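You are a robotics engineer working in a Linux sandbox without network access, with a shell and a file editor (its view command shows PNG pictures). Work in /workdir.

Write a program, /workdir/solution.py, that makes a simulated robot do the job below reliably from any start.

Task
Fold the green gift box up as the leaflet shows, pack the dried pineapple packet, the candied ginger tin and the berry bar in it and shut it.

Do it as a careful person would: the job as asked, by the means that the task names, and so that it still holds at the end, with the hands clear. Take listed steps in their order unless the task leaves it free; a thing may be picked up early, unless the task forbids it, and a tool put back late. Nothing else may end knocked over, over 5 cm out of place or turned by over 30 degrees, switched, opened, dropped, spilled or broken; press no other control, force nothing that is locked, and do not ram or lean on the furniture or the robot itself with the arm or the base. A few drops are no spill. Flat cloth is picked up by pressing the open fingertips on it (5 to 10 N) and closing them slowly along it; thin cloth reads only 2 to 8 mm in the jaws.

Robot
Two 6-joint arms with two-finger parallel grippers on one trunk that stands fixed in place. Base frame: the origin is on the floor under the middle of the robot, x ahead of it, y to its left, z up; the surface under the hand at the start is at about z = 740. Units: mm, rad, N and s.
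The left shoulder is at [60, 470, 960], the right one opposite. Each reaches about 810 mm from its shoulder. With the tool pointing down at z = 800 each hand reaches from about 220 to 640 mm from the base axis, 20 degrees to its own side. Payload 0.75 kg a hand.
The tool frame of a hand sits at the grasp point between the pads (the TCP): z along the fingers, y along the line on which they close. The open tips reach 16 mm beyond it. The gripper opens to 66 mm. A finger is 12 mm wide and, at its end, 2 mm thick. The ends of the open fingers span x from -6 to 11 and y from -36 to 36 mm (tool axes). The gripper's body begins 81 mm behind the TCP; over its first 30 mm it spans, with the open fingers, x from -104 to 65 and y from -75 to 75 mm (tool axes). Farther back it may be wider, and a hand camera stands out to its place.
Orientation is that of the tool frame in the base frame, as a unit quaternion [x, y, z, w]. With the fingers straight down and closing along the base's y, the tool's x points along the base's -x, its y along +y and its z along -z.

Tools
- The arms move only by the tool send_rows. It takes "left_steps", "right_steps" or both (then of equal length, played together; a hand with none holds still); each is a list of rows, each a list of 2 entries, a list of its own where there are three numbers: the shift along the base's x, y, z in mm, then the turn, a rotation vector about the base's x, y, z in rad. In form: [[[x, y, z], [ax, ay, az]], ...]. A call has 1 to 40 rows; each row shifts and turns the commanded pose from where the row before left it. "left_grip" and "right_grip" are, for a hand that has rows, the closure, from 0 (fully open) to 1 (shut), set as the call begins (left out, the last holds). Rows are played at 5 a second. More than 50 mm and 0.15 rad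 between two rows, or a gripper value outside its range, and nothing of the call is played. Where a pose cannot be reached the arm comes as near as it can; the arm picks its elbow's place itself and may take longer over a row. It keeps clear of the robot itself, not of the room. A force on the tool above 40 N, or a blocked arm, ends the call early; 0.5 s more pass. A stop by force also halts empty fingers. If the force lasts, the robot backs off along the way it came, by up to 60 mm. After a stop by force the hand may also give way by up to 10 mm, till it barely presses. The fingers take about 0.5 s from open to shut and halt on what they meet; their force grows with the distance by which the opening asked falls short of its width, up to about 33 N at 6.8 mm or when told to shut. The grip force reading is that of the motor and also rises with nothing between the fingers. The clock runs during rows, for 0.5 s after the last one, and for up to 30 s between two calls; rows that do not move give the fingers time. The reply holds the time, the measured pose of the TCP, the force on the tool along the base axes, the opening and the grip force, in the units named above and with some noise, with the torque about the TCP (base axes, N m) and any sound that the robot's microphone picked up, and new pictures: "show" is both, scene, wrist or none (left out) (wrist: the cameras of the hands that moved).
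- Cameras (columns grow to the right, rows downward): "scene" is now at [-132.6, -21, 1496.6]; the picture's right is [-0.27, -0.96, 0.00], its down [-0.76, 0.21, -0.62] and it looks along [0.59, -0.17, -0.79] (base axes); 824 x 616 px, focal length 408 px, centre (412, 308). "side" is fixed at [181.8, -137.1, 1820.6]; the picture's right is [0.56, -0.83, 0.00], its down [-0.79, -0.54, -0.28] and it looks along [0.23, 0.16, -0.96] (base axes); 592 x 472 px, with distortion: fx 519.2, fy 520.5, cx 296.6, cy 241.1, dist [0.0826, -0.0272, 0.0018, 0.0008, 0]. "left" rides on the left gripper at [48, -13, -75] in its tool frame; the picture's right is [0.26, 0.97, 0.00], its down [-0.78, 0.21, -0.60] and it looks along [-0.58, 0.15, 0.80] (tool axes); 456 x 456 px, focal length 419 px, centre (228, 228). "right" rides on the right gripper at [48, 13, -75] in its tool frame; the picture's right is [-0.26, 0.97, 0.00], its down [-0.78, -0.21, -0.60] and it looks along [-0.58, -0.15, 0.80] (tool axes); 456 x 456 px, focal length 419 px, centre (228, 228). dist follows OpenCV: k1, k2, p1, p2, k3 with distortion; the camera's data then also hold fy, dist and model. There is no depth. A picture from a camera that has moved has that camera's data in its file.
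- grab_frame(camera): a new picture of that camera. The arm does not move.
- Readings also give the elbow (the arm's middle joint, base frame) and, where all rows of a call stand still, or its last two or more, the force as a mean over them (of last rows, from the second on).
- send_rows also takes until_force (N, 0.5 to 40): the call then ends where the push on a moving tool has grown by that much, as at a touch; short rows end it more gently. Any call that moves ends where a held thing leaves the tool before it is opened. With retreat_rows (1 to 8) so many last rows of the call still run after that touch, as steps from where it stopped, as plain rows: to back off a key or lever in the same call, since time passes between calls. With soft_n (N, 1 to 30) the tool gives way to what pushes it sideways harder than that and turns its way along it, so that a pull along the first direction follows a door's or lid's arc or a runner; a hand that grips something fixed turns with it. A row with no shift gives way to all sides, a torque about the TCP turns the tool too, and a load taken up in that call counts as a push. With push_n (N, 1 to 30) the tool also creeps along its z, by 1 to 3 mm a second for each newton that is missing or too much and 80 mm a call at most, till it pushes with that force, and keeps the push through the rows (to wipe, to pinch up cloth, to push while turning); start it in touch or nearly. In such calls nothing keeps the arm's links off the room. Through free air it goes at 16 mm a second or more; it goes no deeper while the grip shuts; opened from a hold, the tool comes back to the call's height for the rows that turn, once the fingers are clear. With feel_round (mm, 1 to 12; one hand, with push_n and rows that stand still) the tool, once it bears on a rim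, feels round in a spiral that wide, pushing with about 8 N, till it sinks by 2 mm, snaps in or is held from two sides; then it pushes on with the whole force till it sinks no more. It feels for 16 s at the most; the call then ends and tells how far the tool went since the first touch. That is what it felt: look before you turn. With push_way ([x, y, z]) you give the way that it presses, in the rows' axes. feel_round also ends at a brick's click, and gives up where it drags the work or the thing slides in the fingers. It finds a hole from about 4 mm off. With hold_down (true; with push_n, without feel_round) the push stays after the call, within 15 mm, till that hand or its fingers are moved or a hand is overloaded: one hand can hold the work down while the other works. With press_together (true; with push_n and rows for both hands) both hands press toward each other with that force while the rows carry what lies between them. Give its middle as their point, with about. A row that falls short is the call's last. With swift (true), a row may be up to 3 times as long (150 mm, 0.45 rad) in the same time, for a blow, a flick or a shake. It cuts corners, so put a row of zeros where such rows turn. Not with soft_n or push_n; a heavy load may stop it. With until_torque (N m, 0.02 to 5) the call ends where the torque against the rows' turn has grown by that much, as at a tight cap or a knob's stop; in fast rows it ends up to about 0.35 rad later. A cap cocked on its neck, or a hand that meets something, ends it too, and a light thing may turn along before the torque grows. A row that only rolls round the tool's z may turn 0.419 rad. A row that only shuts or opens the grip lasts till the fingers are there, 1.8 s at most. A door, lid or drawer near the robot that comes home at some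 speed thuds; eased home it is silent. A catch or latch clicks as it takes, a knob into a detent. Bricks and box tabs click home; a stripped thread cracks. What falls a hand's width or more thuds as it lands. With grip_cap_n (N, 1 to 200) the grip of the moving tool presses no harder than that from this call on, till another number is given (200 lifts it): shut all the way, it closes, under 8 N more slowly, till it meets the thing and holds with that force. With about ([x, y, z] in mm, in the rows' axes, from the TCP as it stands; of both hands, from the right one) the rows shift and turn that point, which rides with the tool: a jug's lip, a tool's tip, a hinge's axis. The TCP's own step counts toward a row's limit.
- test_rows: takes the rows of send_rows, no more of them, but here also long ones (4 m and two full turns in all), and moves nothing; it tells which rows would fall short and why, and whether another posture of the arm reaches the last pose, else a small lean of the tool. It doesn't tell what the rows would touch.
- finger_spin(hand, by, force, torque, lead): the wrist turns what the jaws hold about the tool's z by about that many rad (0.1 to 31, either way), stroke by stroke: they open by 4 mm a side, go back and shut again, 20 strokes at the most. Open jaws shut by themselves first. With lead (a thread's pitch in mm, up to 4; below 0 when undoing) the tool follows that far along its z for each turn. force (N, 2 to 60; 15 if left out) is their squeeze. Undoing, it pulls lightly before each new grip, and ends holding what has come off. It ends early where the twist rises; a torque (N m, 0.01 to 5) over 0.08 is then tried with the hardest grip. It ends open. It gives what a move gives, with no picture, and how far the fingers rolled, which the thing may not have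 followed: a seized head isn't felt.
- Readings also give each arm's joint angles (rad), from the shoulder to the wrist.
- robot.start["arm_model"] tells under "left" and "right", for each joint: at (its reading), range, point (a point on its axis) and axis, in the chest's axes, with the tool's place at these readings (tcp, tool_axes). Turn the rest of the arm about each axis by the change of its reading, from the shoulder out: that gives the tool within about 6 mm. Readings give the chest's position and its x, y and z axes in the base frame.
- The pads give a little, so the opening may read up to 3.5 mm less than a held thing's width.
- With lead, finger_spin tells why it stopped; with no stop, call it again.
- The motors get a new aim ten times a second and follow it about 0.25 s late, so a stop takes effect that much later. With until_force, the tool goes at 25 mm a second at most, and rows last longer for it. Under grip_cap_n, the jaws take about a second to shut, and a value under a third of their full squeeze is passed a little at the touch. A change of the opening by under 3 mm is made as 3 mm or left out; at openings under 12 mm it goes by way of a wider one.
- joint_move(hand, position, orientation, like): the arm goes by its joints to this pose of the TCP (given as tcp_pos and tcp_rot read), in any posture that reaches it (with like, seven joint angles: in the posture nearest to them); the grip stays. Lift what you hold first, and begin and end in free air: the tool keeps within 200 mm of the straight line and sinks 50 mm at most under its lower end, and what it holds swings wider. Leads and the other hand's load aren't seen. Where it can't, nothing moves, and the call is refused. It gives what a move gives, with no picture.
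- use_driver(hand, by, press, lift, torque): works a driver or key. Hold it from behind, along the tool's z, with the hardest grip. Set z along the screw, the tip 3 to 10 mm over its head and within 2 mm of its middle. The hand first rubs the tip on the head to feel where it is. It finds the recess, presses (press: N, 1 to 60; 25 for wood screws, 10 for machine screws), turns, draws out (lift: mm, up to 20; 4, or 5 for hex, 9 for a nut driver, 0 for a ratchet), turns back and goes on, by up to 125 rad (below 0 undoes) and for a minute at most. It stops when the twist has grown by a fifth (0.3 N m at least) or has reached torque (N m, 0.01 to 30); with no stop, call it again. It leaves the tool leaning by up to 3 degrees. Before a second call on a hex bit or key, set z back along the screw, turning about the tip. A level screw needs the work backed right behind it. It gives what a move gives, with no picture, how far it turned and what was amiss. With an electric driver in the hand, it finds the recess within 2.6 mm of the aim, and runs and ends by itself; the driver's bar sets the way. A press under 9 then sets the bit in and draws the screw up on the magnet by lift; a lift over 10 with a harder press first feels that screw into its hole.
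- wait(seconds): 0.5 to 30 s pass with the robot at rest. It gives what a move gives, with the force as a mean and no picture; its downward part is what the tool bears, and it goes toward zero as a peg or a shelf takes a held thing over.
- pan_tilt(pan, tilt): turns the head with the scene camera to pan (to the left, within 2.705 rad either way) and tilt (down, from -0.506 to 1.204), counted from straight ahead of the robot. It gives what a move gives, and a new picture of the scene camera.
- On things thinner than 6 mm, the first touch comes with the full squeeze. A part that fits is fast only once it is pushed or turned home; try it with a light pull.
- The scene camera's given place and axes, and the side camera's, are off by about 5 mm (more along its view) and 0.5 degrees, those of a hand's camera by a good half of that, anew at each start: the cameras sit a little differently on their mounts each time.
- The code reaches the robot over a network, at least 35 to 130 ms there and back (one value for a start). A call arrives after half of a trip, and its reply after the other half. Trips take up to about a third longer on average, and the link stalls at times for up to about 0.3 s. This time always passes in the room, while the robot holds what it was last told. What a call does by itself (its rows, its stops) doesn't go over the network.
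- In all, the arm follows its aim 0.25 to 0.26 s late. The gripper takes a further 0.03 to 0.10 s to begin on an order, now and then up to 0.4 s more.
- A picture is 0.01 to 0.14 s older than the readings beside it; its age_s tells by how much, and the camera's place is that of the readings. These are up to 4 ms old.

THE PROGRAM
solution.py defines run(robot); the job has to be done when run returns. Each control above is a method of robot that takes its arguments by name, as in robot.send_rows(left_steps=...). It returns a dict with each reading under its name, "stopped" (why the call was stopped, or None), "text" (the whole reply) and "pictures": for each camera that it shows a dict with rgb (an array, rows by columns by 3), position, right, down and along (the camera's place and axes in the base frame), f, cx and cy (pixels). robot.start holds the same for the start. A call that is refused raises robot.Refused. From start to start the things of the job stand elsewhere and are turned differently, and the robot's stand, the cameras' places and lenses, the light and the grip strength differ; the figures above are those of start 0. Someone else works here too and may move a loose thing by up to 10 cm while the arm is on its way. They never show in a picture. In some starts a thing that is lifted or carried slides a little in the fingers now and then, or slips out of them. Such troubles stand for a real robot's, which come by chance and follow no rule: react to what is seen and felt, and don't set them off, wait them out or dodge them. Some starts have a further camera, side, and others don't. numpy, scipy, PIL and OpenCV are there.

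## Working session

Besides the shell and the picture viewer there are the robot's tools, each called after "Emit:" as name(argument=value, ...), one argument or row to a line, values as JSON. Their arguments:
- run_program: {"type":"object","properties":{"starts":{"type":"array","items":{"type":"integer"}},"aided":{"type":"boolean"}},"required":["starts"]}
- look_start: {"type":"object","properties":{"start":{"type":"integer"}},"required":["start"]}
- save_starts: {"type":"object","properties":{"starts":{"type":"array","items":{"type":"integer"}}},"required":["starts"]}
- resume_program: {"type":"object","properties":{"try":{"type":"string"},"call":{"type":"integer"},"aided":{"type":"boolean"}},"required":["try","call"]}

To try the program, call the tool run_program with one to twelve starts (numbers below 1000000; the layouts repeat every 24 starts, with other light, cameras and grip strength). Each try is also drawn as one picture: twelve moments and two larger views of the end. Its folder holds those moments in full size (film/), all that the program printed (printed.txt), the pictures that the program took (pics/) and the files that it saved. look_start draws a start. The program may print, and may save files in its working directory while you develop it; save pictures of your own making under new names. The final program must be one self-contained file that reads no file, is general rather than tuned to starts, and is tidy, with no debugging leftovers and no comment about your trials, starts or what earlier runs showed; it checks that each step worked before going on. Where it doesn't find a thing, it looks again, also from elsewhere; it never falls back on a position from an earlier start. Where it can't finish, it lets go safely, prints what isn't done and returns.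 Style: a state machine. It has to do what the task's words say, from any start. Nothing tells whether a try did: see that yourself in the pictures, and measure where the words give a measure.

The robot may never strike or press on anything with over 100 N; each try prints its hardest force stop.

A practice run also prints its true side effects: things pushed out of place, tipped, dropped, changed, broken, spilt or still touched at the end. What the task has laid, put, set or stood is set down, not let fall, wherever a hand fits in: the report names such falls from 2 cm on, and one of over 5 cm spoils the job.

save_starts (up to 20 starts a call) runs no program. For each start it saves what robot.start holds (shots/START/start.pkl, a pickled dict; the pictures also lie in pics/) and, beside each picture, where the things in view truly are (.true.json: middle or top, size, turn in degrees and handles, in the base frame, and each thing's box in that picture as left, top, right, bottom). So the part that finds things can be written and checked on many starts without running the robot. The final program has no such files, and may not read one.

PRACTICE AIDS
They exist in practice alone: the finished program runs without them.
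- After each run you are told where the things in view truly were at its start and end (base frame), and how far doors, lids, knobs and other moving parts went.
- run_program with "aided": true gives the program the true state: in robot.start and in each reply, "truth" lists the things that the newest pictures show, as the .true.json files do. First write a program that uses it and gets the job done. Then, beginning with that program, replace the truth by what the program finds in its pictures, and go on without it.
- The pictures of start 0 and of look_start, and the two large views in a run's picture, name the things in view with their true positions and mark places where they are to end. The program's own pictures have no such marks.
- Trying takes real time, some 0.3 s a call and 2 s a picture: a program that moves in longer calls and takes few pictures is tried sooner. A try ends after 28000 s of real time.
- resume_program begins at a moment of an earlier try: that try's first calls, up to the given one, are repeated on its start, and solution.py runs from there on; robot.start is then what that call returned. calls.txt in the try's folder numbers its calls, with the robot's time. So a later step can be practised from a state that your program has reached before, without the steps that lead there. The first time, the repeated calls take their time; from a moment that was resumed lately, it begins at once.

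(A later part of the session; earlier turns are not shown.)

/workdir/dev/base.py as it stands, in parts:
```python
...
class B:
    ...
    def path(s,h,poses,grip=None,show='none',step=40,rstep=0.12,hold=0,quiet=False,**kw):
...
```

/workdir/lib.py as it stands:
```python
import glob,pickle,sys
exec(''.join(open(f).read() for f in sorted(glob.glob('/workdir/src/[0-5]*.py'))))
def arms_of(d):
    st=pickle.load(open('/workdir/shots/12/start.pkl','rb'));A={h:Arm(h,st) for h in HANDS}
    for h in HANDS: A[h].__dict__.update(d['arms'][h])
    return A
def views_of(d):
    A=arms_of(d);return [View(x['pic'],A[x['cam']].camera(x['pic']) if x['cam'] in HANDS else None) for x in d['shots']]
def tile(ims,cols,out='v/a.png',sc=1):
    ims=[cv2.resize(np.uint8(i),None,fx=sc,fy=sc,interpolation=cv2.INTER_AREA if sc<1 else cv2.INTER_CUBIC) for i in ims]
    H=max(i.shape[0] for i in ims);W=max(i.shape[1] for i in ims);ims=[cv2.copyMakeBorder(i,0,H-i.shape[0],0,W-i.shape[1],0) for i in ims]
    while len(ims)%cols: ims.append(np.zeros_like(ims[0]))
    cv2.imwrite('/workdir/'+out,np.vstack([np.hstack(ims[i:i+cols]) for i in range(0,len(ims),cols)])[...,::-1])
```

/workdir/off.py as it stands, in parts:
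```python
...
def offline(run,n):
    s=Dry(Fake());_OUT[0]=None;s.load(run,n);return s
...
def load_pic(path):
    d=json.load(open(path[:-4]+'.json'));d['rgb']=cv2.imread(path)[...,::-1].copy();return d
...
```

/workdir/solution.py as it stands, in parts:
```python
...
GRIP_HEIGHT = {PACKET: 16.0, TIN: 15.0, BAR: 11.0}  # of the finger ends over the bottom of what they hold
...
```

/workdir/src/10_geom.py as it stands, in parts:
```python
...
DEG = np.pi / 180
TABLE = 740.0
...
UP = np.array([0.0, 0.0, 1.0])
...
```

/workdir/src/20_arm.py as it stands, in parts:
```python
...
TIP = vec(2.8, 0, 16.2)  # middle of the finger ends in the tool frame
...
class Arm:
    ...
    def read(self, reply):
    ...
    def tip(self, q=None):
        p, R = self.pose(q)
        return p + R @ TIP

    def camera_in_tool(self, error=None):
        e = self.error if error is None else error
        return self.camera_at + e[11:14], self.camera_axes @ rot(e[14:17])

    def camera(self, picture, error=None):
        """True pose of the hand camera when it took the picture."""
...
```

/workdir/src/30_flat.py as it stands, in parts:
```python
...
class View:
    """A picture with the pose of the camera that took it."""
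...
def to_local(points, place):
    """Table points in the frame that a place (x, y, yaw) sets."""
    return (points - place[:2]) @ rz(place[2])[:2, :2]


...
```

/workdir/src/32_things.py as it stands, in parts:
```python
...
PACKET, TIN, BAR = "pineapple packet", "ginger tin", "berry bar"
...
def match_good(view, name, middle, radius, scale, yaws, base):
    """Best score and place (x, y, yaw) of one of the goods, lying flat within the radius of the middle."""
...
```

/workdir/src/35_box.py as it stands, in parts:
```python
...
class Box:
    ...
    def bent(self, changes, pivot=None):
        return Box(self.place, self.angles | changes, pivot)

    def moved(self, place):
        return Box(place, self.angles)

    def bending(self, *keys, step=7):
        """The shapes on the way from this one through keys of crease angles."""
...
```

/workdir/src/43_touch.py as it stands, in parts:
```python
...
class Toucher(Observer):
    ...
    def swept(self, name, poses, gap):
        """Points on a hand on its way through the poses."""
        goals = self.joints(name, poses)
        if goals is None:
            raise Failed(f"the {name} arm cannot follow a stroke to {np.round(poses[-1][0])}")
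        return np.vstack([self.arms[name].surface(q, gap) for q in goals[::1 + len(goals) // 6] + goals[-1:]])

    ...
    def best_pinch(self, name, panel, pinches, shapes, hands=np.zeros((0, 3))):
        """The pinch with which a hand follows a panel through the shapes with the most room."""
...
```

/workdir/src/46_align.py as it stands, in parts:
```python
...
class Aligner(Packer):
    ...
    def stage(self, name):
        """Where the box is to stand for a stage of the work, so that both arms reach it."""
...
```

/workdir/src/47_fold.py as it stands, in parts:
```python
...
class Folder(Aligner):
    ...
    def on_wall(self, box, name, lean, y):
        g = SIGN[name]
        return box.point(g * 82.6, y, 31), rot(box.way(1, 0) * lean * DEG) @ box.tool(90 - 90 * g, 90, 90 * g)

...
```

```bash
cd /workdir; cat src/46_align.py src/47_fold.py; cat off.py sum.py; cat /tmp/e_auto.py
```

```text
# ---------------------------------------------------------------- bringing the blank to the work place

MIDDLE = vec(0, 50)  # of the flat blank, in the box's frame
BLANK_POINTS = Box((0, 0, 0)).surface()[:, :2]
FACING = -90 * DEG   # the yaw at which the box's front faces the robot


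def with_middle(x, y, yaw):
    """The place at which the blank has its middle at (x, y)."""
    return np.r_[vec(x, y) - rz(yaw)[:2, :2] @ MIDDLE, yaw]


def between(a, b):
    """Places from one to another, each given as the blank's middle and its yaw."""
    count = 2 + int(max(np.linalg.norm((b - a)[:2]) / 9, abs(b - a)[2] / 0.06))
    return [with_middle(*(a + (b - a) * t)) for t in np.linspace(0, 1, count)]


class Aligner(Packer):
    """Clears the work place and drags the flat blank there."""

    def stage(self, name):
        """Where the box is to stand for a stage of the work, so that both arms reach it."""
        shift = np.mean([arm.error[6:8] for arm in self.arms.values()], axis=0)
        if name == "flat":
            return np.r_[max(390 + shift[0], self.bench.near_edge + 92), -85 + shift[1], FACING]
        if name == "walls":
            for y in range(-20, -46, -5):
                place = np.r_[shift + (378, y), FACING]
                if self.bench.room(to_table(rectangle(378, -46, 46), place)).min() > 25:
                    break
            return place
        return np.r_[shift + (388, 4), -150 * DEG] if name == "fill" else np.r_[shift + (368, 38), FACING]

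    def route(self):
        """Legs, each a list of places, on which the blank meets the fewest things on its way to the work place."""
        goal = self.stage("flat")
        start = np.r_[to_table(MIDDLE, self.box.place), self.box.place[2]]
        end = np.r_[to_table(MIDDLE, goal), start[2] + wrap(goal[2] - start[2])]
        best, needed, crowded = (np.inf, None), self.keep_clear([goal, self.box.place]), self.in_the_way(self.keep_clear([goal]))
        for x, y in [start[:2], end[:2]] + list(itertools.product(range(385, 480, 15), range(-200, -70, 20))):
            first, second = vec(x, y, start[2]), vec(x, y, end[2])
            for keys in ([start, first, end], [start, first, second, end]) if y > -215 else []:
                legs = [between(a, b) for a, b in zip(keys, keys[1:]) if abs((b - a) / (6, 6, 2 * DEG)).max() > 1]
                legs = legs or [between(start, end)]
                rims = np.array([to_table(RIM[::24], place) for leg in legs for place in leg])
                room = np.minimum(self.bench.room(rims), rims[..., 0] - 170).min(1)
                cost = 1.5 * np.maximum(20 - room, 0).sum() + 40 * len(legs) + 2 * len(rims)
                for name, place in self.goods.items():
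                    cost += 12 * np.clip(22 - outside(SHAPE[name], to_local(rims, place)).min(), 0, 22)
                if crowded:  # spare the table on the left, where goods will be put aside
                    passed = np.unique(rims[rims[..., 1] > -20] // 12, axis=0) * 12 + 6
                    cost += 3 * (needed.query(passed)[0] > 8).sum()
                if cost < best[0]:
                    best = cost, legs
        return best[1]

    def keep_clear(self, places):
        """The table's points that the blank passes over, and those that the half-folded box will need."""
        upright = Box(self.stage("walls"), {"front": 90, "back": 85, "lid": -85})
        low = upright.surface()
        low = [low[low[:, 2] < TABLE + 30, :2], to_table(0.87 * PANEL_POINTS["floor"], self.stage("fill"))]
        return cKDTree(np.vstack(low + [to_table(BLANK_POINTS, place) for place in places[::2] + places[-1:]]))

    def make_room(self, places):
        """Put one of the goods that lie in the blank's way aside. Tells whether there was any to be moved."""
        clear, blocked = self.keep_clear(places), False
        for name in sorted(self.in_the_way(clear), key=lambda name: not self.free_grasps(name, self.goods[name])):
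            grasps = self.free_grasps(name, self.see_good(name))
            if not grasps:
                self.draw_nearer(name)
                return True
            squarely = bool(clear.query(self.goods[name][:2])[0] < 11)
            found = self.find_parking(name, grasps, clear, squarely)
            if found:
                trace("park", name, self.goods[name], found[1])
                self.pick(name, found[0])
                self.set_down(name, *found)
                return True
            blocked |= squarely
        if blocked:
            raise Failed("there is no room to put the goods aside")
        return False

    def in_the_way(self, clear):
        return [name for name, place in self.goods.items() if clear.query(good_surface(name, place)[:, :2])[0].min() < 7]

    def drag_blank(self, leg):
        """Drag the blank along as much of a leg as the hands can follow; only both hands can turn it."""
        turning = abs(leg[-1][2] - leg[0][2]) > 1.5 * DEG
        core = BLANK_POINTS[(RIM_TREE.query(BLANK_POINTS)[0] > 16) & (self.box.surface()[:, 2] < TABLE + 4)]
        for count in sorted({min(len(leg), n) for n in (20 if turning else 30, 13, 8, 4)}, reverse=True):
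            places, poses, hands = leg[:count], {}, np.zeros((0, 3))
            tracks = np.array([to_table(core, place) for place in places])
            points = np.vstack([self.things()] + [self.box.moved(place).raised() for place in places[::3]])
            offset = to_local(tracks[count // 2], np.r_[to_table(MIDDLE, places[count // 2]), 0])
            for name in HANDS if turning else [RIGHT]:
                paths = []
                for wish in ((-20, 135), (-50, 100)) if name == LEFT else ((0, -110 * turning), (-50, -70)):
                    distance = np.linalg.norm(offset - wish, axis=1) + 1000 * (tracks[..., 0].min(0) < self.bench.near_edge + 15)
                    paths.append([np.r_[point, TABLE + CARD] for point in tracks[:, np.argmin(distance)]])
                poses[name] = self.pressing_poses(name, paths, points, hands)
                if poses[name] is None:
                    break
                hands = self.swept(name, poses[name], 0)
            else:
                self.drag(poses, 10)
                self.box = self.box.moved(places[-1])
                return self.park(*poses)
        raise Failed("the hands cannot drag the flat box")


# ---------------------------------------------------------------- folding the tray

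WING = "right wing"
WING_PINCH = (114, 138, (-1, 0), 23, 1)


class Folder(Aligner):
    """The steps that turn the flat blank into an open tray."""

    def hold_lid(self, shapes, hands):
        self.hold_down(LEFT, [(-45, 150), (-55, 125), (-60, 80)], 14, shapes, hands)

    def scoop_wing(self, push=8.0, gap=30):
        """Lift the lid's wing off the table: one finger presses against its edge and takes it up by friction."""
        box, R = self.box.bent({WING: 0}), self.box.tool(0, 86, 90)
        inward = box.way(-1, 0)
        beside = R[:, 1] * np.sign(R[:, 1] @ inward) * gap / 2
        edge = box.point(119.2, 160, 0, WING)
        tip = np.r_[(edge + beside)[:2], TABLE + tip_drop(R, gap)]
        start = tip - 5 * inward
        self.hold_lid([self.box], self.swept(RIGHT, [(start, R), (start + box.way(-40, 0, 45), R)], gap))
        self.reach(RIGHT, start + 22 * UP, R, gap)
        self.slide(RIGHT, start + 3 * UP)
        self.settle(RIGHT, 1.5)
        self.stroke(RIGHT, [(start, R, -UP * force) for force in (0, 2, 4)])
        tip[2] = self.arms[RIGHT].tip()[2]
        self.stroke(RIGHT, [(tip, R, inward * push * t - (4 + 3 * t) * UP) for t in np.linspace(0, 1, 5)], rest=2)
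        steps = [(tip, R, inward * push - force * UP) for force in (5, 3, 1.5)]
        for angle in range(0, 58, 3):
            shape = box.bent({WING: angle})
            load = inward * np.interp(angle, (21, 57), (push, 3)) + min(angle / 15, 1) * shape.way(0, 0, 1, WING)
            steps.append((shape.point(119.2, 160, 0, WING) + tip - edge, R, load))
        self.stroke(RIGHT, steps)
        self.stroke(RIGHT, unloaded([(steps[-1][0] + 5 * UP, R), (steps[-1][0] + 22 * UP - 15 * inward, R)]))
        self.lift_off(LEFT)
        self.box = box.bent({WING: 30})

    def sweep(self, panel, x, y, R, face, upto, hold, gap=0):
        """Fold a flap that already stands off the table, pushing its free edge (x, y) with the side of the fingers.

        At the angle face the flap lies along that side; from there on the fingertips push behind it."""
        def pose(angle, off=0.0):
            flap = self.box.bent({panel: max(angle, face)})
            edge = self.box.bent({panel: angle}).point(x, y, 0, panel)
            tip = edge - flap.way(*(12 * vec(*PANELS[panel][2])), 2.5 + off, panel)
            return np.r_[tip[:2], max(tip[2], TABLE + 3.5 + tip_drop(R, gap))], R

        def push(angle):
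            return np.interp(angle, (upto - 20, upto), (2, 4)) * self.box.bent({panel: max(angle, face - 30)}).way(0, 0, 1, panel)

        first = self.box.angles[panel]
        angles = np.linspace(first, upto, 2 + int(abs(upto - first) / 9))
        hold(self.box.bending({panel: upto}), self.swept(RIGHT, [pose(angle) for angle in angles], gap))
        self.reach(RIGHT, *pose(first, 7), gap)
        self.stroke(RIGHT, [(*pose(first), ZERO)] + [(*pose(angle), push(angle)) for angle in angles])
        self.dwell()
        self.stroke(RIGHT, unloaded([pose(angle, 3) for angle in np.linspace(upto, upto / 2, 7)[1:]] + [pose(upto / 2, 14)]))
        self.lift_off(LEFT)
        self.box = self.box.bent({panel: 0.57 * upto})

    def raise_wing(self):
        self.sweep(WING, 119.2, 160, self.box.tool(0, 60, 90), 84, 112, self.hold_lid)

    def crease_front(self):
        """Hold the front wall down and lift all the rest by the wing, so that the wall stands off the table afterwards."""
        start = self.box.bent({"front": 0}, "front")
        up = start.bending({"front": 56, "lid": -39}, step=4)
        self.hold_down(LEFT, [(-25, -66), (-50, -66), (-50, -74)], 15, up,
                       self.swept(RIGHT, [shape.pinch(WING, *WING_PINCH) for shape in up], 10))
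        self.take(RIGHT, self.box.pinch(WING, *WING_PINCH), 36)
        self.follow(RIGHT, WING, WING_PINCH, up, 1.5 * UP)
        self.dwell(3)
        self.lift_off(LEFT, 12)
        self.slide(LEFT, self.now(LEFT)[0] + start.way(-20, -50, 50))
        self.follow(RIGHT, WING, WING_PINCH, up[-1].bending({"front": 0, "lid": 0, "back": 21}, step=4))
        self.leave(RIGHT, 40)
        self.box = self.box.bent({"front": 30, "back": 0})

    def raise_back(self):
        """Fold the back wall in by the wing; the lid bends back and stays level, out of the way.

        The jaws can start the lid's crease only through a nearly flat wing, so they turn it flat on the way."""
        keys = (35, -4, 50), (70, -8, 15), (100, -50, 15), (122, -97, 35), (157, -146, 50)
        up = self.box.bending(*[{"back": back, "lid": lid, WING: wing} for back, lid, wing in keys
                                if back > self.box.angles["back"] and lid < self.box.angles["lid"]])
        down = up[-1].bending({"back": 110, "lid": -103}, {"back": 92, "lid": -86, WING: 108}, step=9)
        self.hold_down(LEFT, [(-25, -10), (-50, -20), (-65, -25)], 14, up,
                       self.swept(RIGHT, [shape.pinch(WING, *WING_PINCH) for shape in up], 10))
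        self.take(RIGHT, self.box.pinch(WING, *WING_PINCH), 36)
        self.stroke(RIGHT, [(*shape.pinch(WING, *WING_PINCH), np.interp(shape.angles["back"], (0, 150), (1, 3))
                             * shape.way(0, 0, 1, "back")) for shape in up[1:]])
        self.dwell(12)
        self.follow(RIGHT, WING, WING_PINCH, down)
        self.leave(RIGHT, 40)
        self.lift_off(LEFT)
        self.box = self.box.bent({"back": 73, "lid": -78, WING: 58})

    def raise_front(self):
        """Fold the front wall in with both open fingers, the hand leaning toward the robot as far as there is room."""
        arm, behind = self.arms[RIGHT], self.box.point(0, -101, -12, "front")
        for elevation in (65, 72, 80, 88):
            q = arm.solve(*at_tip(behind, self.box.tool(-90, elevation)))
            if q is not None and arm.headroom(q) > 8:
                break
        self.sweep("front", 0, -101, self.box.tool(-90, elevation), 162 - elevation, 155, lambda shapes, hands:
                   self.hold_down(LEFT, [(-55, 24), (-75, 24), (-110, 20), (-160, 20)], 13, shapes, hands), 62)

    def shift_by_front(self):
        """Slide the box by its front wall to where both hands can work on its sides."""
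        shapes = self.box.sliding(self.stage("walls"))
        pinch = self.best_pinch(RIGHT, "front", [(x, -101, (a, 1), 16, flip) for x in (35, 55) for a in (0, -0.25)
                                                 for flip in (1, -1)], shapes)
        self.take(RIGHT, self.box.pinch("front", *pinch), 28)
        self.follow(RIGHT, "front", pinch, shapes)
        self.settle(RIGHT)
        self.leave(RIGHT)

    def fold_ear(self, name, wall):
        """Pinch an ear from above and twist it round its crease, well past square."""
        panel, g, end = f"{name} {wall} ear", SIGN[name], 1 if wall == "back" else -1
        upright = self.box.bent({wall: 90})
        inward = upright.bending({panel: 152})
        back = inward[-1].bending({panel: 94}, step=9)
        pinch = self.best_pinch(name, panel, [(118 * g, 90 * end, (-a * g, -end), 12, flip)
                                              for a in (0.17, 0.05) for flip in (1, -1)], inward + back)
        self.hold_down(OTHER[name], [(-160 * g, 0), (-115 * g, 0)], 10, [self.box],
                       self.swept(name, [shape.pinch(panel, *pinch) for shape in inward], 24))
        self.take(name, self.box.pinch(panel, *pinch), 28)
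        angle = self.box.angles[wall]
        self.follow(name, panel, pinch, inward, -UP)
        self.dwell()
        self.follow(name, panel, pinch, back, -UP)
        self.leave(name)
        self.lift_off(OTHER[name])
        self.box = self.box.bent({wall: angle, panel: 90})

    def crease_side(self, name):
        """Roll the box over on its side wall, so that the wall stands off the table afterwards."""
        g, outer = SIGN[name], name + " outer"
        up = self.box.bent({outer: 0}, outer).bending({outer: 50}, step=6)
        down = up[::-1] + up[0].bending({"front": 93}, step=2)
        pinch = self.best_pinch(name, "front", [(x * g, -101, (a * g, 1), 20, flip) for x in (35, 50) for a in (0.27, 0.1)
                                                for flip in (1, -1)], up + down)
        self.take(name, self.box.pinch("front", *pinch), 32)
        self.follow(name, "front", pinch, up, -2 * UP)
        self.dwell(3)
        self.follow(name, "front", pinch, down, -2 * UP)
        self.leave(name)
        self.box = self.box.bent({outer: 24})

    def astride(self, name, x, z, lean, gap):
        """Pose of jaws across a side wall, the inner finger's end at (x, z), the hand leaning outward."""
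        g = SIGN[name]
        R = rot(self.box.way(1, 0) * np.interp(lean, (7, 25), (20, 4)) * DEG) @ self.box.tool(90 - 90 * g, 90 - lean, 90 * g)
        return self.box.point(g * x, 0, z) + R[:, 1] * np.sign(R[:, 1] @ self.box.way(g, 0)) * gap / 2, R

    def roll_wall(self, name):
        """Push a side wall up and roll its inner wall over the ears, ending astride of both."""
        g, outer, top, inner = SIGN[name], name + " outer", name + " top", name + " inner"
        first, rolled = self.box.angles[outer], self.box.angles[top] + self.box.angles[inner] > 45
        gap = 44 if rolled else 32

        def behind(angle, off=0):
            """A flat wall is pushed by the inner finger at its far end; a rolled one by the outer finger, lower down."""
            if rolled:
                lean = np.interp(angle, (50, 90), (45, 25))
                x, z = vec(87.5 + off, 0) + rz(angle * DEG)[:2, 0] * 38 + gap * vec(-np.cos(lean * DEG), np.sin(lean * DEG))
                return self.astride(name, x, z, lean, gap)
            z = max(10, 104 * np.sin(angle * DEG) - np.interp(angle, (20, 90), (18, 27)))
            return self.astride(name, 85.2 + 104 * np.cos(angle * DEG) + off, z, np.interp(angle, (20, 90), (32, 25)), 0)

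        self.reach(name, *behind(first, 32 if rolled else 17), gap * rolled)
        self.stroke(name, unloaded([behind(first, 8)])
                    + [(*behind(angle), self.box.way(-1.5 * g, 0)) for angle in np.linspace(first, 90, 10)])
        if not rolled:
            steps = []
            for shape in self.box.bent({outer: 90, top: 0, inner: 0}).bending({top: 45, inner: 45}, step=8)[1:]:
                x, _, z = self.box.local(shape.point(g * 162, 0, -1, inner))
                steps.append((*self.astride(name, abs(x), z, 25, gap), 3 * shape.way(0, 0, 1, inner)))
            self.stroke(name, steps, gap)
        self.stroke(name, [(*self.astride(name, 91 - gap - 3 * t, 52 - 24 * t, 25 - 18 * t, gap), -3 * UP)
                           for t in np.linspace(0, 1, 6)])
        self.box = self.box.bent({outer: 90, top: 100, inner: 36})

    def squeeze_wall(self, name, lean):
        """Narrow the jaws on a rolled wall by steps, the outer finger staying where it is. The tabs snap along the floor."""
        for gap, z, own_lean in ((33, 24, 3), (25, 22, 0), (18, 20, lean), (12, 20, lean), (8, 21, lean), (8, 22, 0)):
            for _ in range(3):
                with contextlib.suppress(Stopped):
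                    self.stroke(name, [(*self.astride(name, 86.5 - gap, z, own_lean, gap), -2 * UP)], gap, rest=2)
                    break

    def lock_wall(self, name, clicks):
        """Wipe the inner wall down between the jaws, harder each time, until its tabs add to the clicks heard so far."""
        for squeeze, push in ((12, 15), (17, 20), (22, 25)):
            self.grip(name, 0, rest=6, grip_cap_n=squeeze)
            self.stroke(name, [(*self.astride(name, 79.5, z, 0, 7), -push * share * UP)
                               for z, share in ((22, 0.4), (21, 0.85), (18, 1), (15, 1), (13, 1))], rest=3)
            self.stroke(name, unloaded([(self.arms[name].tip(), self.now(name)[1])]))
            if self.clicks > clicks:
                return
            self.grip(name, 13, grip_cap_n=200)
            self.stroke(name, unloaded([self.astride(name, 74.5, z, 0, 13) for z in (18, 25)]))

    def fold_side(self, name):
        """Fold a side wall over its ears until it hangs inside; the other hand steadies the box."""
        other, g, clicks = OTHER[name], SIGN[name], self.clicks
        first, ear = self.box.angles[other + " outer"] < 60, other + " back ear"

        def lean_back(*angles):
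            self.follow(other, ear, pinch, [self.box.bent({"back": angle, ear: 90}) for angle in angles], -4 * UP)

        if first:
            pinch = self.best_pinch(other, ear, [(-108 * g, 96, (slant * g, -1), 16, -g) for slant in (-0.15, 0, 0.12)],
                                    [self.box.bent({"back": angle}) for angle in (self.box.angles["back"], 91)])
            self.take(other, self.box.pinch(ear, *pinch), 28)
            lean_back(81, 86, 86)
            self.roll_wall(name)
            lean_back(90.5, 90.5)
        else:
            self.hold_wall(other, 20, 0)
            self.roll_wall(name)
            self.leave(other, 50)
            self.park(other)
        self.squeeze_wall(name, 0 if first else -6)
        self.lock_wall(name, clicks)
        self.leave(name, 55, 24 if self.clicks > clicks else OPEN)
        if first:
            self.leave(other, 50)
        self.box = self.box.bent({name + " top": 88, name + " inner": 92})

    def press_side(self, name):
        """Press on a folded side wall until its tabs click into the floor."""
        g = SIGN[name]
        R = rot(self.box.way(1, 0) * 10 * DEG) @ self.box.tool(90 - 90 * g, 90, 0)
        tip = self.box.point(g * 82, 0, 51.5)
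        self.reach(name, tip + 15 * UP, R, 0)
        self.confirm_box()
        self.settle(name)
        self.stroke(name, [(tip, R, -UP * force) for force in (0, 4, 8, 12, 14)], rest=3)
        self.lift_off(name)

    def on_wall(self, box, name, lean, y):
        g = SIGN[name]
        return box.point(g * 82.6, y, 31), rot(box.way(1, 0) * lean * DEG) @ box.tool(90 - 90 * g, 90, 90 * g)

    def hold_wall(self, name, lean, y):
        """Pinch a finished side wall from above, the hand leaning toward the robot."""
        pose = self.on_wall(self.box, name, lean, y)
        self.take(name, pose, 38, 6.5)
        self.stroke(name, [(*pose, -4 * UP)])

    def shift_by_wall(self, stage):
        """Slide the finished tray by a side wall to the place for a stage."""
        shapes = self.box.sliding(self.stage(stage))
        lid = self.box.surface(("lid", "tuck", "left wing", "right wing"))
        for part in (shapes, shapes[:1 + len(shapes) // 2], shapes[:4]):
            for name, pinch in itertools.product((RIGHT, LEFT), ((15, -5), (0, -5), (30, -5), (-15, -5), (45, -18), (55, -28))):
                poses = [self.on_wall(shape, name, *pinch) for shape in part]
                goals = self.joints(name, [backed(poses[0], 38)] + poses + [backed(poses[-1], 45)])
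                if goals and min(min(self.arms[name].clearance(q, 24, lid)) for q in goals[:2]) > 4:
                    self.hold_wall(name, *pinch)
                    self.stroke(name, unloaded(poses))
                    self.box = part[-1]
                    self.settle(name)
                    return self.leave(name, 45)
        raise Failed("the box is out of reach")
# offline Lab from a saved state
import sys,os,pickle,time
_a=sys.argv;sys.argv=['x'];exec(open('/workdir/dry.py').read().split('find_good=lambda')[0]);sys.argv=_a
def offline(run,n):
    s=Dry(Fake());_OUT[0]=None;s.load(run,n);return s
def benchmap(s,extra=None):
    b=s.bench;im=np.full((400,760,3),255,np.uint8)
    P=lambda p:np.int32(np.column_stack([(560-p[:,1])*.62,(780-p[:,0])*.62]))
    for (u,v),z in zip(P(b.points),b.points[:,2]): cv2.circle(im,(u,v),2,[int(max(0,220-(z-740)*1.5))]*3,-1)
    for n in PANELS: cv2.polylines(im,[P(s.box.outline(n))],True,(0,150,0))
    for n,c in ((PACKET,(220,180,0)),(TIN,(255,100,0)),(BAR,(200,0,100))):
        if n in s.goods: cv2.fillPoly(im,[P(to_table(SHAPE[n],s.goods[n]))],c)
    if extra is not None:
        for u,v in P(extra): cv2.circle(im,(u,v),1,(0,0,255),-1)
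    cv2.line(im,P(vec(b.near_edge,500)[None])[0],P(vec(b.near_edge,-500)[None])[0],(0,0,0));return im
import json
def load_pic(path):
    d=json.load(open(path[:-4]+'.json'));d['rgb']=cv2.imread(path)[...,::-1].copy();return d
def survey_views(run):
    n=min(int(f.split('_')[-1][:-4]) for f in glob.glob('/workdir/runs/%s/state_*'%run));s=offline(run,n);V=[]
    for f in sorted(glob.glob('/workdir/runs/%s/pics/*.png'%run)):
        k,c=os.path.basename(f)[:-4].split('_')
        if 0<int(k)<=n and c!='side':
            p=load_pic(f);V.append(View(p,None if c=='scene' else s.arms[c].camera(p)))
    return s,V
# summary of runs: python3 sum.py prefix
import sys,glob,re,collections
for D in sorted(glob.glob('/workdir/runs/%s*'%sys.argv[1]),key=lambda d:int(d.split('start')[1])):
    try: L=open(D+'/out.txt').read().split('\n')
    except: print(D,'no out');continue
    st=[' '.join(l.split()[1:-2]) for l in L if l.startswith('STEP')];c=collections.Counter(st)
    rep={k:v for k,v in c.items() if (v>1 and k not in('drag_blank',) and not k.startswith('calib')) or k.startswith(('press_','reseat','draw_n','free'))}
    k=int(D.split('start')[1]);P=open(D+'/printed.txt').read().strip().split('\n')
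    print('==',D.split('/')[-1],'L%d'%(k%24),'drags',c['drag_blank'],'parks',sum(l.startswith('park') for l in L),rep,L[-2],'|',P[-1][:8])
    for l,n in collections.Counter(l.split(': ',1)[-1][:110] for l in P if l.startswith('Trouble')).items(): print('     ',n,l)
    for l in L:
        if l.startswith('BUG') or l.startswith('ABORT') and 'Keyb' not in l: print('     ',l[:300])
def auto(s,cands):
    q=s.arms[LEFT].q;best=None
    t=next(t for t in s.robot.start['truth'] if t['name']=='green gift box')
    for run,n in cands:
        d=pickle.load(open('/workdir/runs/%s/state_%d.pkl'%(run,n),'rb'))
        e=sum(abs(d['arms'][h]['q']-s.arms[h].q).sum() for h in HANDS)
        if best is None or e<best[0]: best=e,run,n
    s.load(*best[1:]);trace('loaded',best)
```

```bash
cd /workdir; for k in 30 31 34 38 46 25 26 35 37; do echo "== $k"; grep -B1 -m1 -A1 "STEP fold_tuck" runs/089_start$k/out.txt | cut -c1-200; done; cat dry.py | head -60
```

```text
== 30
LOOK [360.  45.] -90 F=92 B=88 Lid=-10 Tk=-10 lFE=90 lBE=90 lW=84 lO=91 lT=90 lI=90 rFE=90 rBE=90 rW=85 rO=88 rT=90 rI=90  pin:[  7.   4. 755.  89.   0.] gin:[ 53.   3. 755. -36.   0.] ber:[-39.   0. 
STEP fold_tuck call 710
  pinch left tuck (0, None)
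== 31
LOOK [369.  23.] -92 F=92 B=89 Lid=-7 Tk=-10 lFE=90 lBE=90 lW=84 lO=90 lT=90 lI=90 rFE=90 rBE=90 rW=85 rO=87 rT=90 rI=90  pin:[  6.   3. 755.  86.   0.] gin:[  52.    0.  755. -130.    0.] ber:[-39.  
STEP fold_tuck call 613
  pinch left tuck (0, None)
== 34
LOOK [365.  28.] -90 F=92 B=88 Lid=-10 Tk=-9 lFE=90 lBE=90 lW=85 lO=90 lT=90 lI=90 rFE=90 rBE=90 rW=83 rO=88 rT=90 rI=90  pin:[  5.  -1. 755.  91.   0.] gin:[ 46.   0. 755. 150.   0.] ber:[-43.   1. 7
STEP fold_tuck call 647
  pinch left tuck (0, None)
== 38
LOOK [375.  28.] -94 F=92 B=89 Lid=-10 Tk=-10 lFE=90 lBE=90 lW=84 lO=91 lT=90 lI=90 rFE=90 rBE=90 rW=85 rO=87 rT=90 rI=90  pin:[  7.   0. 755.  87.   0.] gin:[ 48.   2. 755. 135.   0.] ber:[-39.   0. 
STEP fold_tuck call 650
  pinch left tuck (0, None)
== 46
LOOK [376.  36.] -91 F=92 B=87 Lid=-11 Tk=-9 lFE=90 lBE=90 lW=85 lO=90 lT=90 lI=90 rFE=90 rBE=90 rW=84 rO=88 rT=90 rI=90  pin:[  6.  -5. 755.  89.   0.] gin:[ 48.   0. 755. 172.   0.] ber:[-41.   3. 7
STEP fold_tuck call 640
  pinch left tuck (0, None)
== 25
LOOK [385.  35.] -91 F=92 B=89 Lid=-8 Tk=-8 lFE=90 lBE=90 lW=84 lO=90 lT=90 lI=90 rFE=90 rBE=90 rW=85 rO=88 rT=90 rI=90  pin:[  6.  -1. 755.  89.   0.] gin:[  52.    1.  755. -172.    0.] ber:[-40.  -
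STEP fold_tuck call 668
  pinch left tuck (np.float64(10.393946354045916), (-42, 245, (0.3, -1), 18, -1))
== 26
LOOK [383.  47.] -89 F=92 B=88 Lid=-9 Tk=-8 lFE=90 lBE=90 lW=85 lO=90 lT=90 lI=90 rFE=90 rBE=90 rW=83 rO=88 rT=90 rI=90  pin:[  4.  -1. 755.  89.   0.] gin:[ 49.  -1. 755. 125.   0.] ber:[-40.  -1. 75
STEP fold_tuck call 573
  pinch left tuck (np.float64(10.438279860255836), (-42, 245, (0.3, -1), 18, -1))
== 35
LOOK [351.  34.] -90 F=91 B=89 Lid=-7 Tk=-10 lFE=90 lBE=90 lW=83 lO=90 lT=90 lI=90 rFE=90 rBE=90 rW=84 rO=88 rT=90 rI=90  pin:[  3.   3. 755.  90.   0.] gin:[ 51.   3. 755. -79.   0.] ber:[-41.   5. 7
STEP fold_tuck call 628
  pinch left tuck (np.float64(10.402827941868217), (-42, 245, (0.3, -1), 18, -1))
== 37
LOOK [371.  44.] -90 F=92 B=89 Lid=-6 Tk=-10 lFE=90 lBE=90 lW=83 lO=90 lT=90 lI=90 rFE=90 rBE=90 rW=85 rO=89 rT=90 rI=90  pin:[  8.   0. 755.  91.   0.] gin:[ 56.   0. 755.  80.   0.] ber:[-37.  -2. 7
STEP fold_tuck call 685
  pinch left tuck (np.float64(10.40542267362774), (-42, 245, (0.3, -1), 18, -1))
# kinematic dry run over layouts: python3 dry.py [-v] k...
import sys,os,pickle,time
exec(open('/workdir/lib.py').read());exec(open('/workdir/src/90_exp.py').read());os.makedirs('/tmp/dry',exist_ok=True);os.chdir('/tmp/dry')
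LAY=pickle.load(open('/workdir/layouts.pkl','rb'))
class Fake:
    start=pickle.load(open('/workdir/shots/12/start.pkl','rb'));Refused=KeyError
    def wait(s,**k): return s.start
class Dry(Lab):
    max_fails=0
    def send(s,commands,gaps=None,*a,**k):
        for h in commands: s.arms[h].q=s.arms[h].goal;s.arms[h].command=commands[h][-1]
        for h,g in (gaps or {}).items(): s.arms[h].gap=g if g else (5.6 if 'hold_wall' in [f.name for f in traceback.extract_stack()] else 1)
        s.robot.n+=1
    def note(s,r): return r
    def synchronise(s,h): pass
    def see_blank(s): pass
    def see_good(s,n): s.unsure.discard(n);return s.goods[n]
    def see_packed(s):
        for n in list(s.unsure):
            p=s.goods[n];l=np.r_[to_local(p[:2],s.box.place),p[2]-s.box.place[2]]
            if abs(l[:2]).max()<70: s.packed[n]=l;s.goods.pop(n);s.unsure.discard(n)
    def calibrate_arm(s,h): pass
    def check_held(s,n): pass
    def hand_view(s,*a): return None
    def confirm_box(s): pass
    def view_from_above(s,*a): pass
    def scene(s): pass
    def grasp_seen(s,n,g): return g
    def press_side(s,h): super().press_side(h);s.clicks+=1
    def look(s): s.park(*HANDS);return s.box.angles
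    def fold_side(s,h): super().fold_side(h)
    def raise_front(s): super().raise_front();s.box=s.box.bent({'front':88})
find_good=lambda v,n,p,r:(1,p)
def cached(k):
    f='/tmp/dry/lay_%s.pkl'%k
    if not os.path.exists(f): o,V=survey_views(k);pickle.dump((Bench(V,o.box.place,o.goods).__dict__,o.box.place,o.goods),open(f,'wb'))
    return pickle.load(open(f,'rb'))
for k in [int(a) if a.isdigit() and len(a)<3 else a for a in sys.argv[1:] if a[0]!='-']:
    if isinstance(k,str): exec(open('/workdir/off.py').read().split('sys.argv=_a')[1]);c=cached(k);LAY=dict(enumerate(LAY)) if isinstance(LAY,list) else LAY;k=100+int(k.split('start')[1]);LAY[k]=c
    s=Dry(Fake());_OUT[0]=open('log%d.txt'%k,'w');t0=time.time()
    s.bench=Bench.__new__(Bench);s.bench.__dict__.update(LAY[k][0]);s.box=Box(LAY[k][1]);s.goods=dict(LAY[k][2])
    for h in HANDS: s.arms[h].q=s.arms[h].goal=s.parked(h)
    try: s.run_from(s.align)
    except KeyboardInterrupt: pass
    L=open('log%d.txt'%k).read().split('\n')
    if '-v' in sys.argv: print('\n'.join(L))
    else: print(k,'calls',s.robot.n,'t',round(time.time()-t0),' '.join(l.split()[1][:4] for l in L if l.split()[1:2] and l.split()[1] in('drag_blank','make_room','draw_nearer')),'|',*[l for l in L if 'FAILED' in l],'NEAR',sum('NEAR' in l for l in L),flush=True)
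    if '-m' in sys.argv: pickle.dump(dict(box=(s.box.place,s.box.angles),goods=s.goods,packed=s.packed,q={h:a.goal for h,a in s.arms.items()}),open('end%d.pkl'%k,'wb'))
```

```bash
cd /workdir; cat > /tmp/t1.py <<'E'
exec(open('/workdir/off.py').read())
import re
for k in (30,31,34,38,46,25):
    run='089_start%d'%k
    n=int([l for l in open('/workdir/runs/%s/out.txt'%run) if l.startswith('STEP fold_tuck')][0].split()[-1])
    s=offline(run,n);b0=s.box
    for keep in (12,6,0):
      row=[]
      for d in ((0,0,0),(14,0,0),(0,-14,0),(10,-10,6*DEG),(10,-10,-6*DEG),(-14,0,0),(0,14,0)):
        st=s.stage('lid');box=b0.moved(st+d)
        lid,tuck=box.angles['lid'],box.angles['tuck'];lean=max(0,-(lid+tuck)-keep)
        s.box=box.bent({'lid':lid-.35*lean,'tuck':tuck+1.35*lean})
        pinches = [(-42, 245, (slant, -1), 18, flip) for slant in (0, 0.15, 0.3, 0.4,0.5) for flip in (1, -1)]
        there=s.box.bending({"lid": -10, "tuck": 30}, {"lid": -72, "tuck": 125});back=there[-1].bending({"lid": -45, "tuck": 85}, {"lid": -15, "tuck": 70})
        holder=s.swept(RIGHT,[s.on_wall(s.box,RIGHT,45,8)],8)
        ok=[]
        for p in pinches:
            try: s.best_pinch(LEFT,'tuck',[p],there+back,holder);ok.append('%g%s'%(p[2][0],'+' if p[4]>0 else '-'))
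            except Failed: pass
        row.append(','.join(ok) or 'NONE')
      print(k,keep,row)
E
python3 /tmp/t1.py 2>&1 | grep -v pinch
```

```text
30 12 ['0.3-,0.4-', '0.4-', '0.3-,0.4-', '0.3-,0.4-,0.5-', 'NONE', '0.3-,0.4-', '0.3-,0.4-']
30 6 ['0.3-,0.4-', '0.3-,0.4-', '0.3-,0.4-', '0.3-,0.4-,0.5-', 'NONE', '0.3-,0.4-', '0.3-,0.4-']
30 0 ['0.3-,0.4-', '0.3-,0.4-', '0.3-,0.4-', '0.3-,0.4-,0.5-', '0.3-', '0.3-,0.4-', '0.3-,0.4-']
31 12 ['0.3-,0.4-', '0.3-,0.4-', '0.3-,0.4-', '0.3-,0.4-,0.5-', 'NONE', '0.3-,0.4-', '0.3-,0.4-']
31 6 ['0.3-,0.4-', '0.3-,0.4-', '0.3-,0.4-', '0.3-,0.4-,0.5-', '0.3-', '0.3-,0.4-', '0.3-,0.4-']
31 0 ['0.3-,0.4-', '0.3-,0.4-', '0.3-,0.4-', '0.3-,0.4-,0.5-', '0.3-', '0.3-,0.4-', '0.3-,0.4-']
34 12 ['0.3-,0.4-', '0.3-,0.4-', '0.3-,0.4-', '0.3-,0.4-,0.5-', 'NONE', '0.3-,0.4-', '0.3-,0.4-']
34 6 ['0.3-,0.4-', '0.3-,0.4-', '0.3-,0.4-', '0.3-,0.4-,0.5-', '0.3-', '0.3-,0.4-', '0.3-,0.4-']
34 0 ['0.3-,0.4-', '0.3-,0.4-', '0.3-,0.4-', '0.3-,0.4-,0.5-', '0.3-', '0.3-,0.4-', '0.3-,0.4-']
38 12 ['0.3-,0.4-', '0.3-,0.4-', '0.3-,0.4-', '0.3-,0.4-,0.5-', 'NONE', '0.3-,0.4-', '0.3-,0.4-']
38 6 ['0.3-,0.4-', '0.3-,0.4-', '0.3-,0.4-', '0.3-,0.4-,0.5-', '0.3-,0.4-', '0.3-,0.4-', '0.3-,0.4-']
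38 0 ['0.3-,0.4-', '0.3-,0.4-', '0.3-,0.4-', '0.3-,0.4-,0.5-', '0.3-,0.4-', '0.3-,0.4-', '0.3-,0.4-']
46 12 ['0.3-,0.4-', '0.4-', '0.3-,0.4-', '0.3-,0.4-,0.5-', 'NONE', '0.3-,0.4-', '0.3-,0.4-']
46 6 ['0.3-,0.4-', '0.3-,0.4-', '0.3-,0.4-', '0.3-,0.4-,0.5-', 'NONE', '0.3-,0.4-', '0.3-,0.4-']
46 0 ['0.3-,0.4-', '0.3-,0.4-', '0.3-,0.4-', '0.3-,0.4-,0.5-', '0.3-', '0.3-,0.4-', '0.3-,0.4-']
25 12 ['0.3-,0.4-', '0.3-,0.4-', '0.3-,0.4-', '0.3-,0.4-,0.5-', 'NONE', '0.3-,0.4-', '0.3-,0.4-']
25 6 ['0.3-,0.4-', '0.3-,0.4-', '0.3-,0.4-', '0.3-,0.4-,0.5-', '0.3-', '0.3-,0.4-', '0.3-,0.4-']
25 0 ['0.3-,0.4-', '0.3-,0.4-', '0.3-,0.4-', '0.3-,0.4-,0.5-', '0.3-', '0.3-,0.4-', '0.3-,0.4-']
```

```bash
cd /workdir; cat > /tmp/t2.py <<'E'
exec(open('/workdir/off.py').read())
for k in (25,26,28,29,30,31,34,35,37,38,46):
    run='089_start%d'%k;D='/workdir/runs/'+run
    ns=sorted(int(f.split('_')[-1][:-4]) for f in glob.glob(D+'/state_*'))
    s=offline(run,ns[-1])
    names=[l.split('in hand')[1].split() for l in open(D+'/out.txt') if 'in hand' in l]
    F=sorted((int(os.path.basename(f).split('_')[0]),os.path.basename(f)[:-4].split('_')[1],f) for f in glob.glob(D+'/pics/*.png'))
    S={(n,c) for n,c,f in F}
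    for n,c,f in F:
        if c=='left' and (n-1,'scene') in S and (n+1,'right') not in S and n>300:
            p=load_pic(f);arm=s.arms[LEFT];cam=arm.camera(p);v=View(p,cam)
            at,axes=arm.camera_in_tool();R=cam[1]@axes.T;pos=cam[0]-R@at;tip=pos+R@TIP
            if tip[2]>TABLE+110: continue
            out=[]
            for name in (PACKET,):
                bottom=tip-UP*GRIP_HEIGHT[name];y0=np.arctan2(R[1,1],R[0,1])
                for y in (y0,y0+np.pi):
                    sc,pl=match_good(v,name,bottom[:2],22,1.0,y+np.arange(-9,10,3)*DEG,bottom[2])
                    d=to_local(pl[:2],np.r_[bottom[:2],y]);out.append('%.2f %s'%(sc,d.round()))
            if max(float(o[:4]) for o in out)>0.55: print(k,n,out)
    print('   ',[(' '.join(x[1:])[:40]) for x in names if x[0]=='pineapple'])
E
python3 /tmp/t2.py 2>&1 | tail -50
```

```text
25 530 ['0.74 [ 1. 21.]', '0.75 [-2.  0.]']
    ['packet 0.66 [-0.5 -0. -0. ]', 'packet 0.7 [0.15 1.13 0. ]']
26 449 ['0.60 [-0. 23.]', '0.67 [-1. -0.]']
    ['packet 0.65 [ 0.37 -0.11 -0.17]']
28 519 ['0.72 [ 1. -2.]', '0.70 [-2. 24.]']
    ['packet 0.67 [-23.57 1.33 0.01]', 'packet 0.5 [-6.34 5.91 -0.04]']
29 465 ['0.72 [ 1. -3.]', '0.71 [-1. 24.]']
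29 487 ['0.72 [ 1. -2.]', '0.71 [-1. 24.]']
29 550 ['0.68 [ 1. -2.]', '0.69 [-1. 24.]']
    ['packet 0.7 [-25.19 2.02 -0.06]', 'packet 0.7 [-24.52 2.05 -0.08]', 'packet 0.69 [-24.75 2.57 6.54]']
30 591 ['0.73 [ 1. 19.]', '0.74 [-2.  2.]']
    ['packet 0.71 [0. 0. 0.]', 'packet 0.69 [-1.35 2.1 -0. ]']
31 492 ['0.74 [ 1. 19.]', '0.75 [-2.  2.]']
    ['packet 0.7 [-2.41 2.43 -0.01]']
34 515 ['0.72 [ 0. 21.]', '0.72 [-1. -0.]']
    ['packet 0.69 [-0.8 -0.8 -0. ]', 'packet 0.68 [1.12 2.05 0. ]']
35 498 ['0.73 [ 0. 21.]', '0.73 [-2.  1.]']
    ['packet 0.6 [ 4.5 1.2 -0.01]', 'packet 0.69 [-1.74 2.81 0. ]']
37 546 ['0.74 [ 1. 19.]', '0.75 [-2.  2.]']
    ['packet 0.32 [21.57 2.57 -0.07]']
38 526 ['0.74 [ 1. 20.]', '0.75 [-2.  1.]']
    ['packet 0.71 [0.17 1.13 0. ]']
46 496 ['0.56 [ 1. 25.]', '0.62 [-1. -0.]']
    ['packet 0.49 [-3.44 -0.81 2.41]', 'packet 0.59 [ 1.84 1.31 -0.82]']
```

```bash
cd /workdir; awk '/STEP pack pine/{f=1} f' runs/089_start28/out.txt | cut -c1-210 | head -60
```

```text
STEP pack pineapple packet call 480
  good pineapple packet [268.4 209.2] 53 true [ 268.1   210.22  753.   -127.      0.  ]
  in hand pineapple packet 0.67 [-23.57   1.33   0.01]
  agreement [1.   0.99 0.96]
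LOOK [394.  12.] -149 F=89 B=89 Lid=-83 lFE=90 lBE=90 lO=86 lT=90 lI=90 rFE=90 rBE=90 rW=53 rO=90 rT=90 rI=90 
  packed pineapple packet 0.84 [ 5.   11.58] 359
STEP pack ginger tin call 505
  good ginger tin [293.   97.5] 0 true [293.1   98.22 753.   -44.     0.  ]
  in hand ginger tin 0.65 [-2.    0.77  0.  ]
  agreement [1.   0.99 0.97]
LOOK [393.  13.] -149 F=90 B=89 Lid=-83 lFE=90 lBE=90 lO=87 lT=90 lI=90 rFE=90 rBE=90 rW=53 rO=90 rT=90 rI=90  pin:[   5.  -10.  755. -150.    0.]
  packed pineapple packet 0.68 [ 5.08 -9.96] 179
  packed ginger tin 0.5 [50.42 -1.23] 149
STEP reseat pineapple packet call 529
   TEXT 537 stopped in row 3 (left hand): the force on the tool passed its limit at 42 N (the readings are from after the stop); the commanded pose is now the measured one
FAILED a move fell short: stopped in row 3 (left hand): the force on the tool passed its limit at 42 N (the readings are from after the stop); the commanded pose is now the measured one ['reseat', 'put_in', 'pi
STEP free_hands call 539
   TEXT 541 left hand out of reach, approached as far as the arm can: row 1 (row 1: the arm can't take that pose from this posture; short by 0.0 mm and 0.052 rad)
  agreement [1.   1.   0.97]
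LOOK [394.  13.] -149 F=91 B=89 Lid=-83 lFE=90 lBE=90 lO=87 lT=90 lI=90 rFE=90 rBE=90 rW=53 rO=89 rT=90 rI=90  gin:[ 52.  -4. 755. 168.   0.]
  packed pineapple packet 0.69 [  5.52 -10.21] 179
  packed ginger tin 0.47 [51.94 -3.49] 149
STEP shift_by_wall fill call 550
  take right 5.6
  agreement [1.   0.98 0.98]
LOOK [400.   2.] -150 F=90 B=89 Lid=-83 lFE=90 lBE=90 lO=87 lT=90 lI=90 rFE=90 rBE=90 rW=53 rO=89 rT=90 rI=90  pin:[   4.  -10.  755. -151.    0.] gin:[ 51.  -4. 755. 167.   0.]
STEP reseat pineapple packet call 567
  in hand pineapple packet 0.5 [-6.34  5.91 -0.04]
  agreement [1.   0.98 0.98]
LOOK [391.   8.] -148 F=90 B=89 Lid=-84 lFE=90 lBE=90 lO=86 lT=90 lI=90 rFE=90 rBE=90 rW=53 rO=90 rT=90 rI=90  gin:[ 49.  -2. 764. 119.  86.]
  packed pineapple packet 0.7 [ 1.08 29.14] 358
  packed ginger tin 0.44 [47.05  1.19] 148
  good pineapple packet [405.2  -15.53] 212 true [ 392.1     6.22  755.   -150.      0.  ]
STEP pack pineapple packet call 593
  good pineapple packet [404.   -14.33] 212 true [ 392.1     6.22  755.   -150.      0.  ]
STEP draw_nearer pineapple packet call 594
drag left [ 1.37  2.88 -0.2 ] [ 2.3 -5.2  1.8]
  agreement [1.   0.98 0.96]
LOOK [411.  39.] -148 F=92 B=89 Lid=-83 lFE=90 lBE=90 lO=86 lT=90 lI=90 rFE=90 rBE=90 rW=53 rO=90 rT=90 rI=90  gin:[ 49.   0. 764. 119.  86.]
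  packed pineapple packet 0.7 [ 0.27 29.57] 360
  packed ginger tin 0.45 [47.26  3.27] 148
  good pineapple packet [425.2   17.28] 212 true [ 413.1    37.22  755.   -151.      0.  ]
STEP shift_by_wall fill call 611
   NEAR 612 right {'hands': -30}
   TEXT 612 right hand out of reach, approached as far as the arm can: row 22 (row 22: the arm would meet the other arm; short by 18.0 mm and 0.105 rad)
FAILED a move fell short: out of reach ['shift_by_wall', 'hold_wall', 'take', 'reach', 'travel', 'play', 'play', 'send']
STEP free_hands call 613
   NEAR 614 right {'hands': -6}
   NEAR 616 right {'hands': -5}
STEP free_hands call 616
   NEAR 617 right {'hands': 0}
   NEAR 619 right {'hands': -7}
STEP free_hands call 619
STEP free_hands call 619
STEP free_hands call 619
STEP free_hands call 619
STEP free_hands call 619
STEP free_hands call 619
STEP free_hands call 619
STEP free_hands call 619
```

```bash
cd /workdir; for g in pine ginger berry; do echo $g; cat runs/08[6-9]*/out.txt | grep "packed $g" | awk '{print $4}' | sort -n | tr '\n' ' '; echo; done; echo; cat runs/089*/out.txt | grep -E "in hand (gin|ber)" | awk '{print $3,$5,$6,$7,$8}' | sort | tr '\n' ';'
```

```text
pine
0.63 0.63 0.63 0.63 0.63 0.63 0.64 0.66 0.68 0.68 0.69 0.69 0.7 0.7 0.7 0.7 0.7 0.7 0.71 0.71 0.71 0.71 0.71 0.71 0.71 0.71 0.72 0.72 0.72 0.76 0.77 0.77 0.77 0.81 0.81 0.81 0.84 0.85 0.85 
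ginger
0.42 0.43 0.43 0.44 0.45 0.45 0.46 0.46 0.47 0.47 0.47 0.48 0.49 0.49 0.5 0.5 0.5 0.51 0.51 0.52 0.53 0.53 0.55 0.56 0.6 0.68 0.69 
berry
0.33 0.65 0.65 0.68 0.68 0.69 0.69 0.69 0.69 0.7 0.7 

berry 0.4 [-17.51 -4.67 3.62];berry 0.6 [ 1.28 -1.22;berry 0.64 [-1.34 0.72 0.;berry 0.67 [-0.68 -0.4 0.14];berry 0.67 [-0.68 0.4 -0.14];berry 0.69 [ 1.07 -0.29;berry 0.71 [ 1.09 -0.29;berry 0.72 [0. 0. 0.];berry 0.73 [-0.11 -1.44 -0.01];berry 0.73 [-2.32 0.62 0.;berry 0.73 [-3.42 0.88 0.;berry 0.74 [ 1.09 -0.31;berry 0.74 [-3.3 0.81 0.;berry 0.75 [-0.69 -0.4 0.;berry 0.75 [-1.23 1.24 0.;berry 0.76 [-2.7 1.35 -0.;ginger 0.39 [ 1.31 -0.11;ginger 0.57 [-2.5 0.8 -0.;ginger 0.6 [-0.86 1.47 -0.01];ginger 0.61 [ 0.4 -0.69;ginger 0.62 [ 0.17 -0.77;ginger 0.64 [ 2.66 -1.32;ginger 0.65 [-2. 0.77 0.;ginger 0.66 [-3.01 2.61 -0.01];ginger 0.67 [-1.45 -0.84 -0.3;ginger 0.67 [1.46 0.87 0.;ginger 0.68 [ 1.12 0.66;ginger 0.68 [-1.53 0.03 -0.;ginger 0.68 [-2.16 -1.25 -0.;ginger 0.68 [-2.29 1.57 -0.;ginger 0.69 [-2.57 -0.54 -0.01];ginger 0.72 [1.43 0.44 0.3;
```

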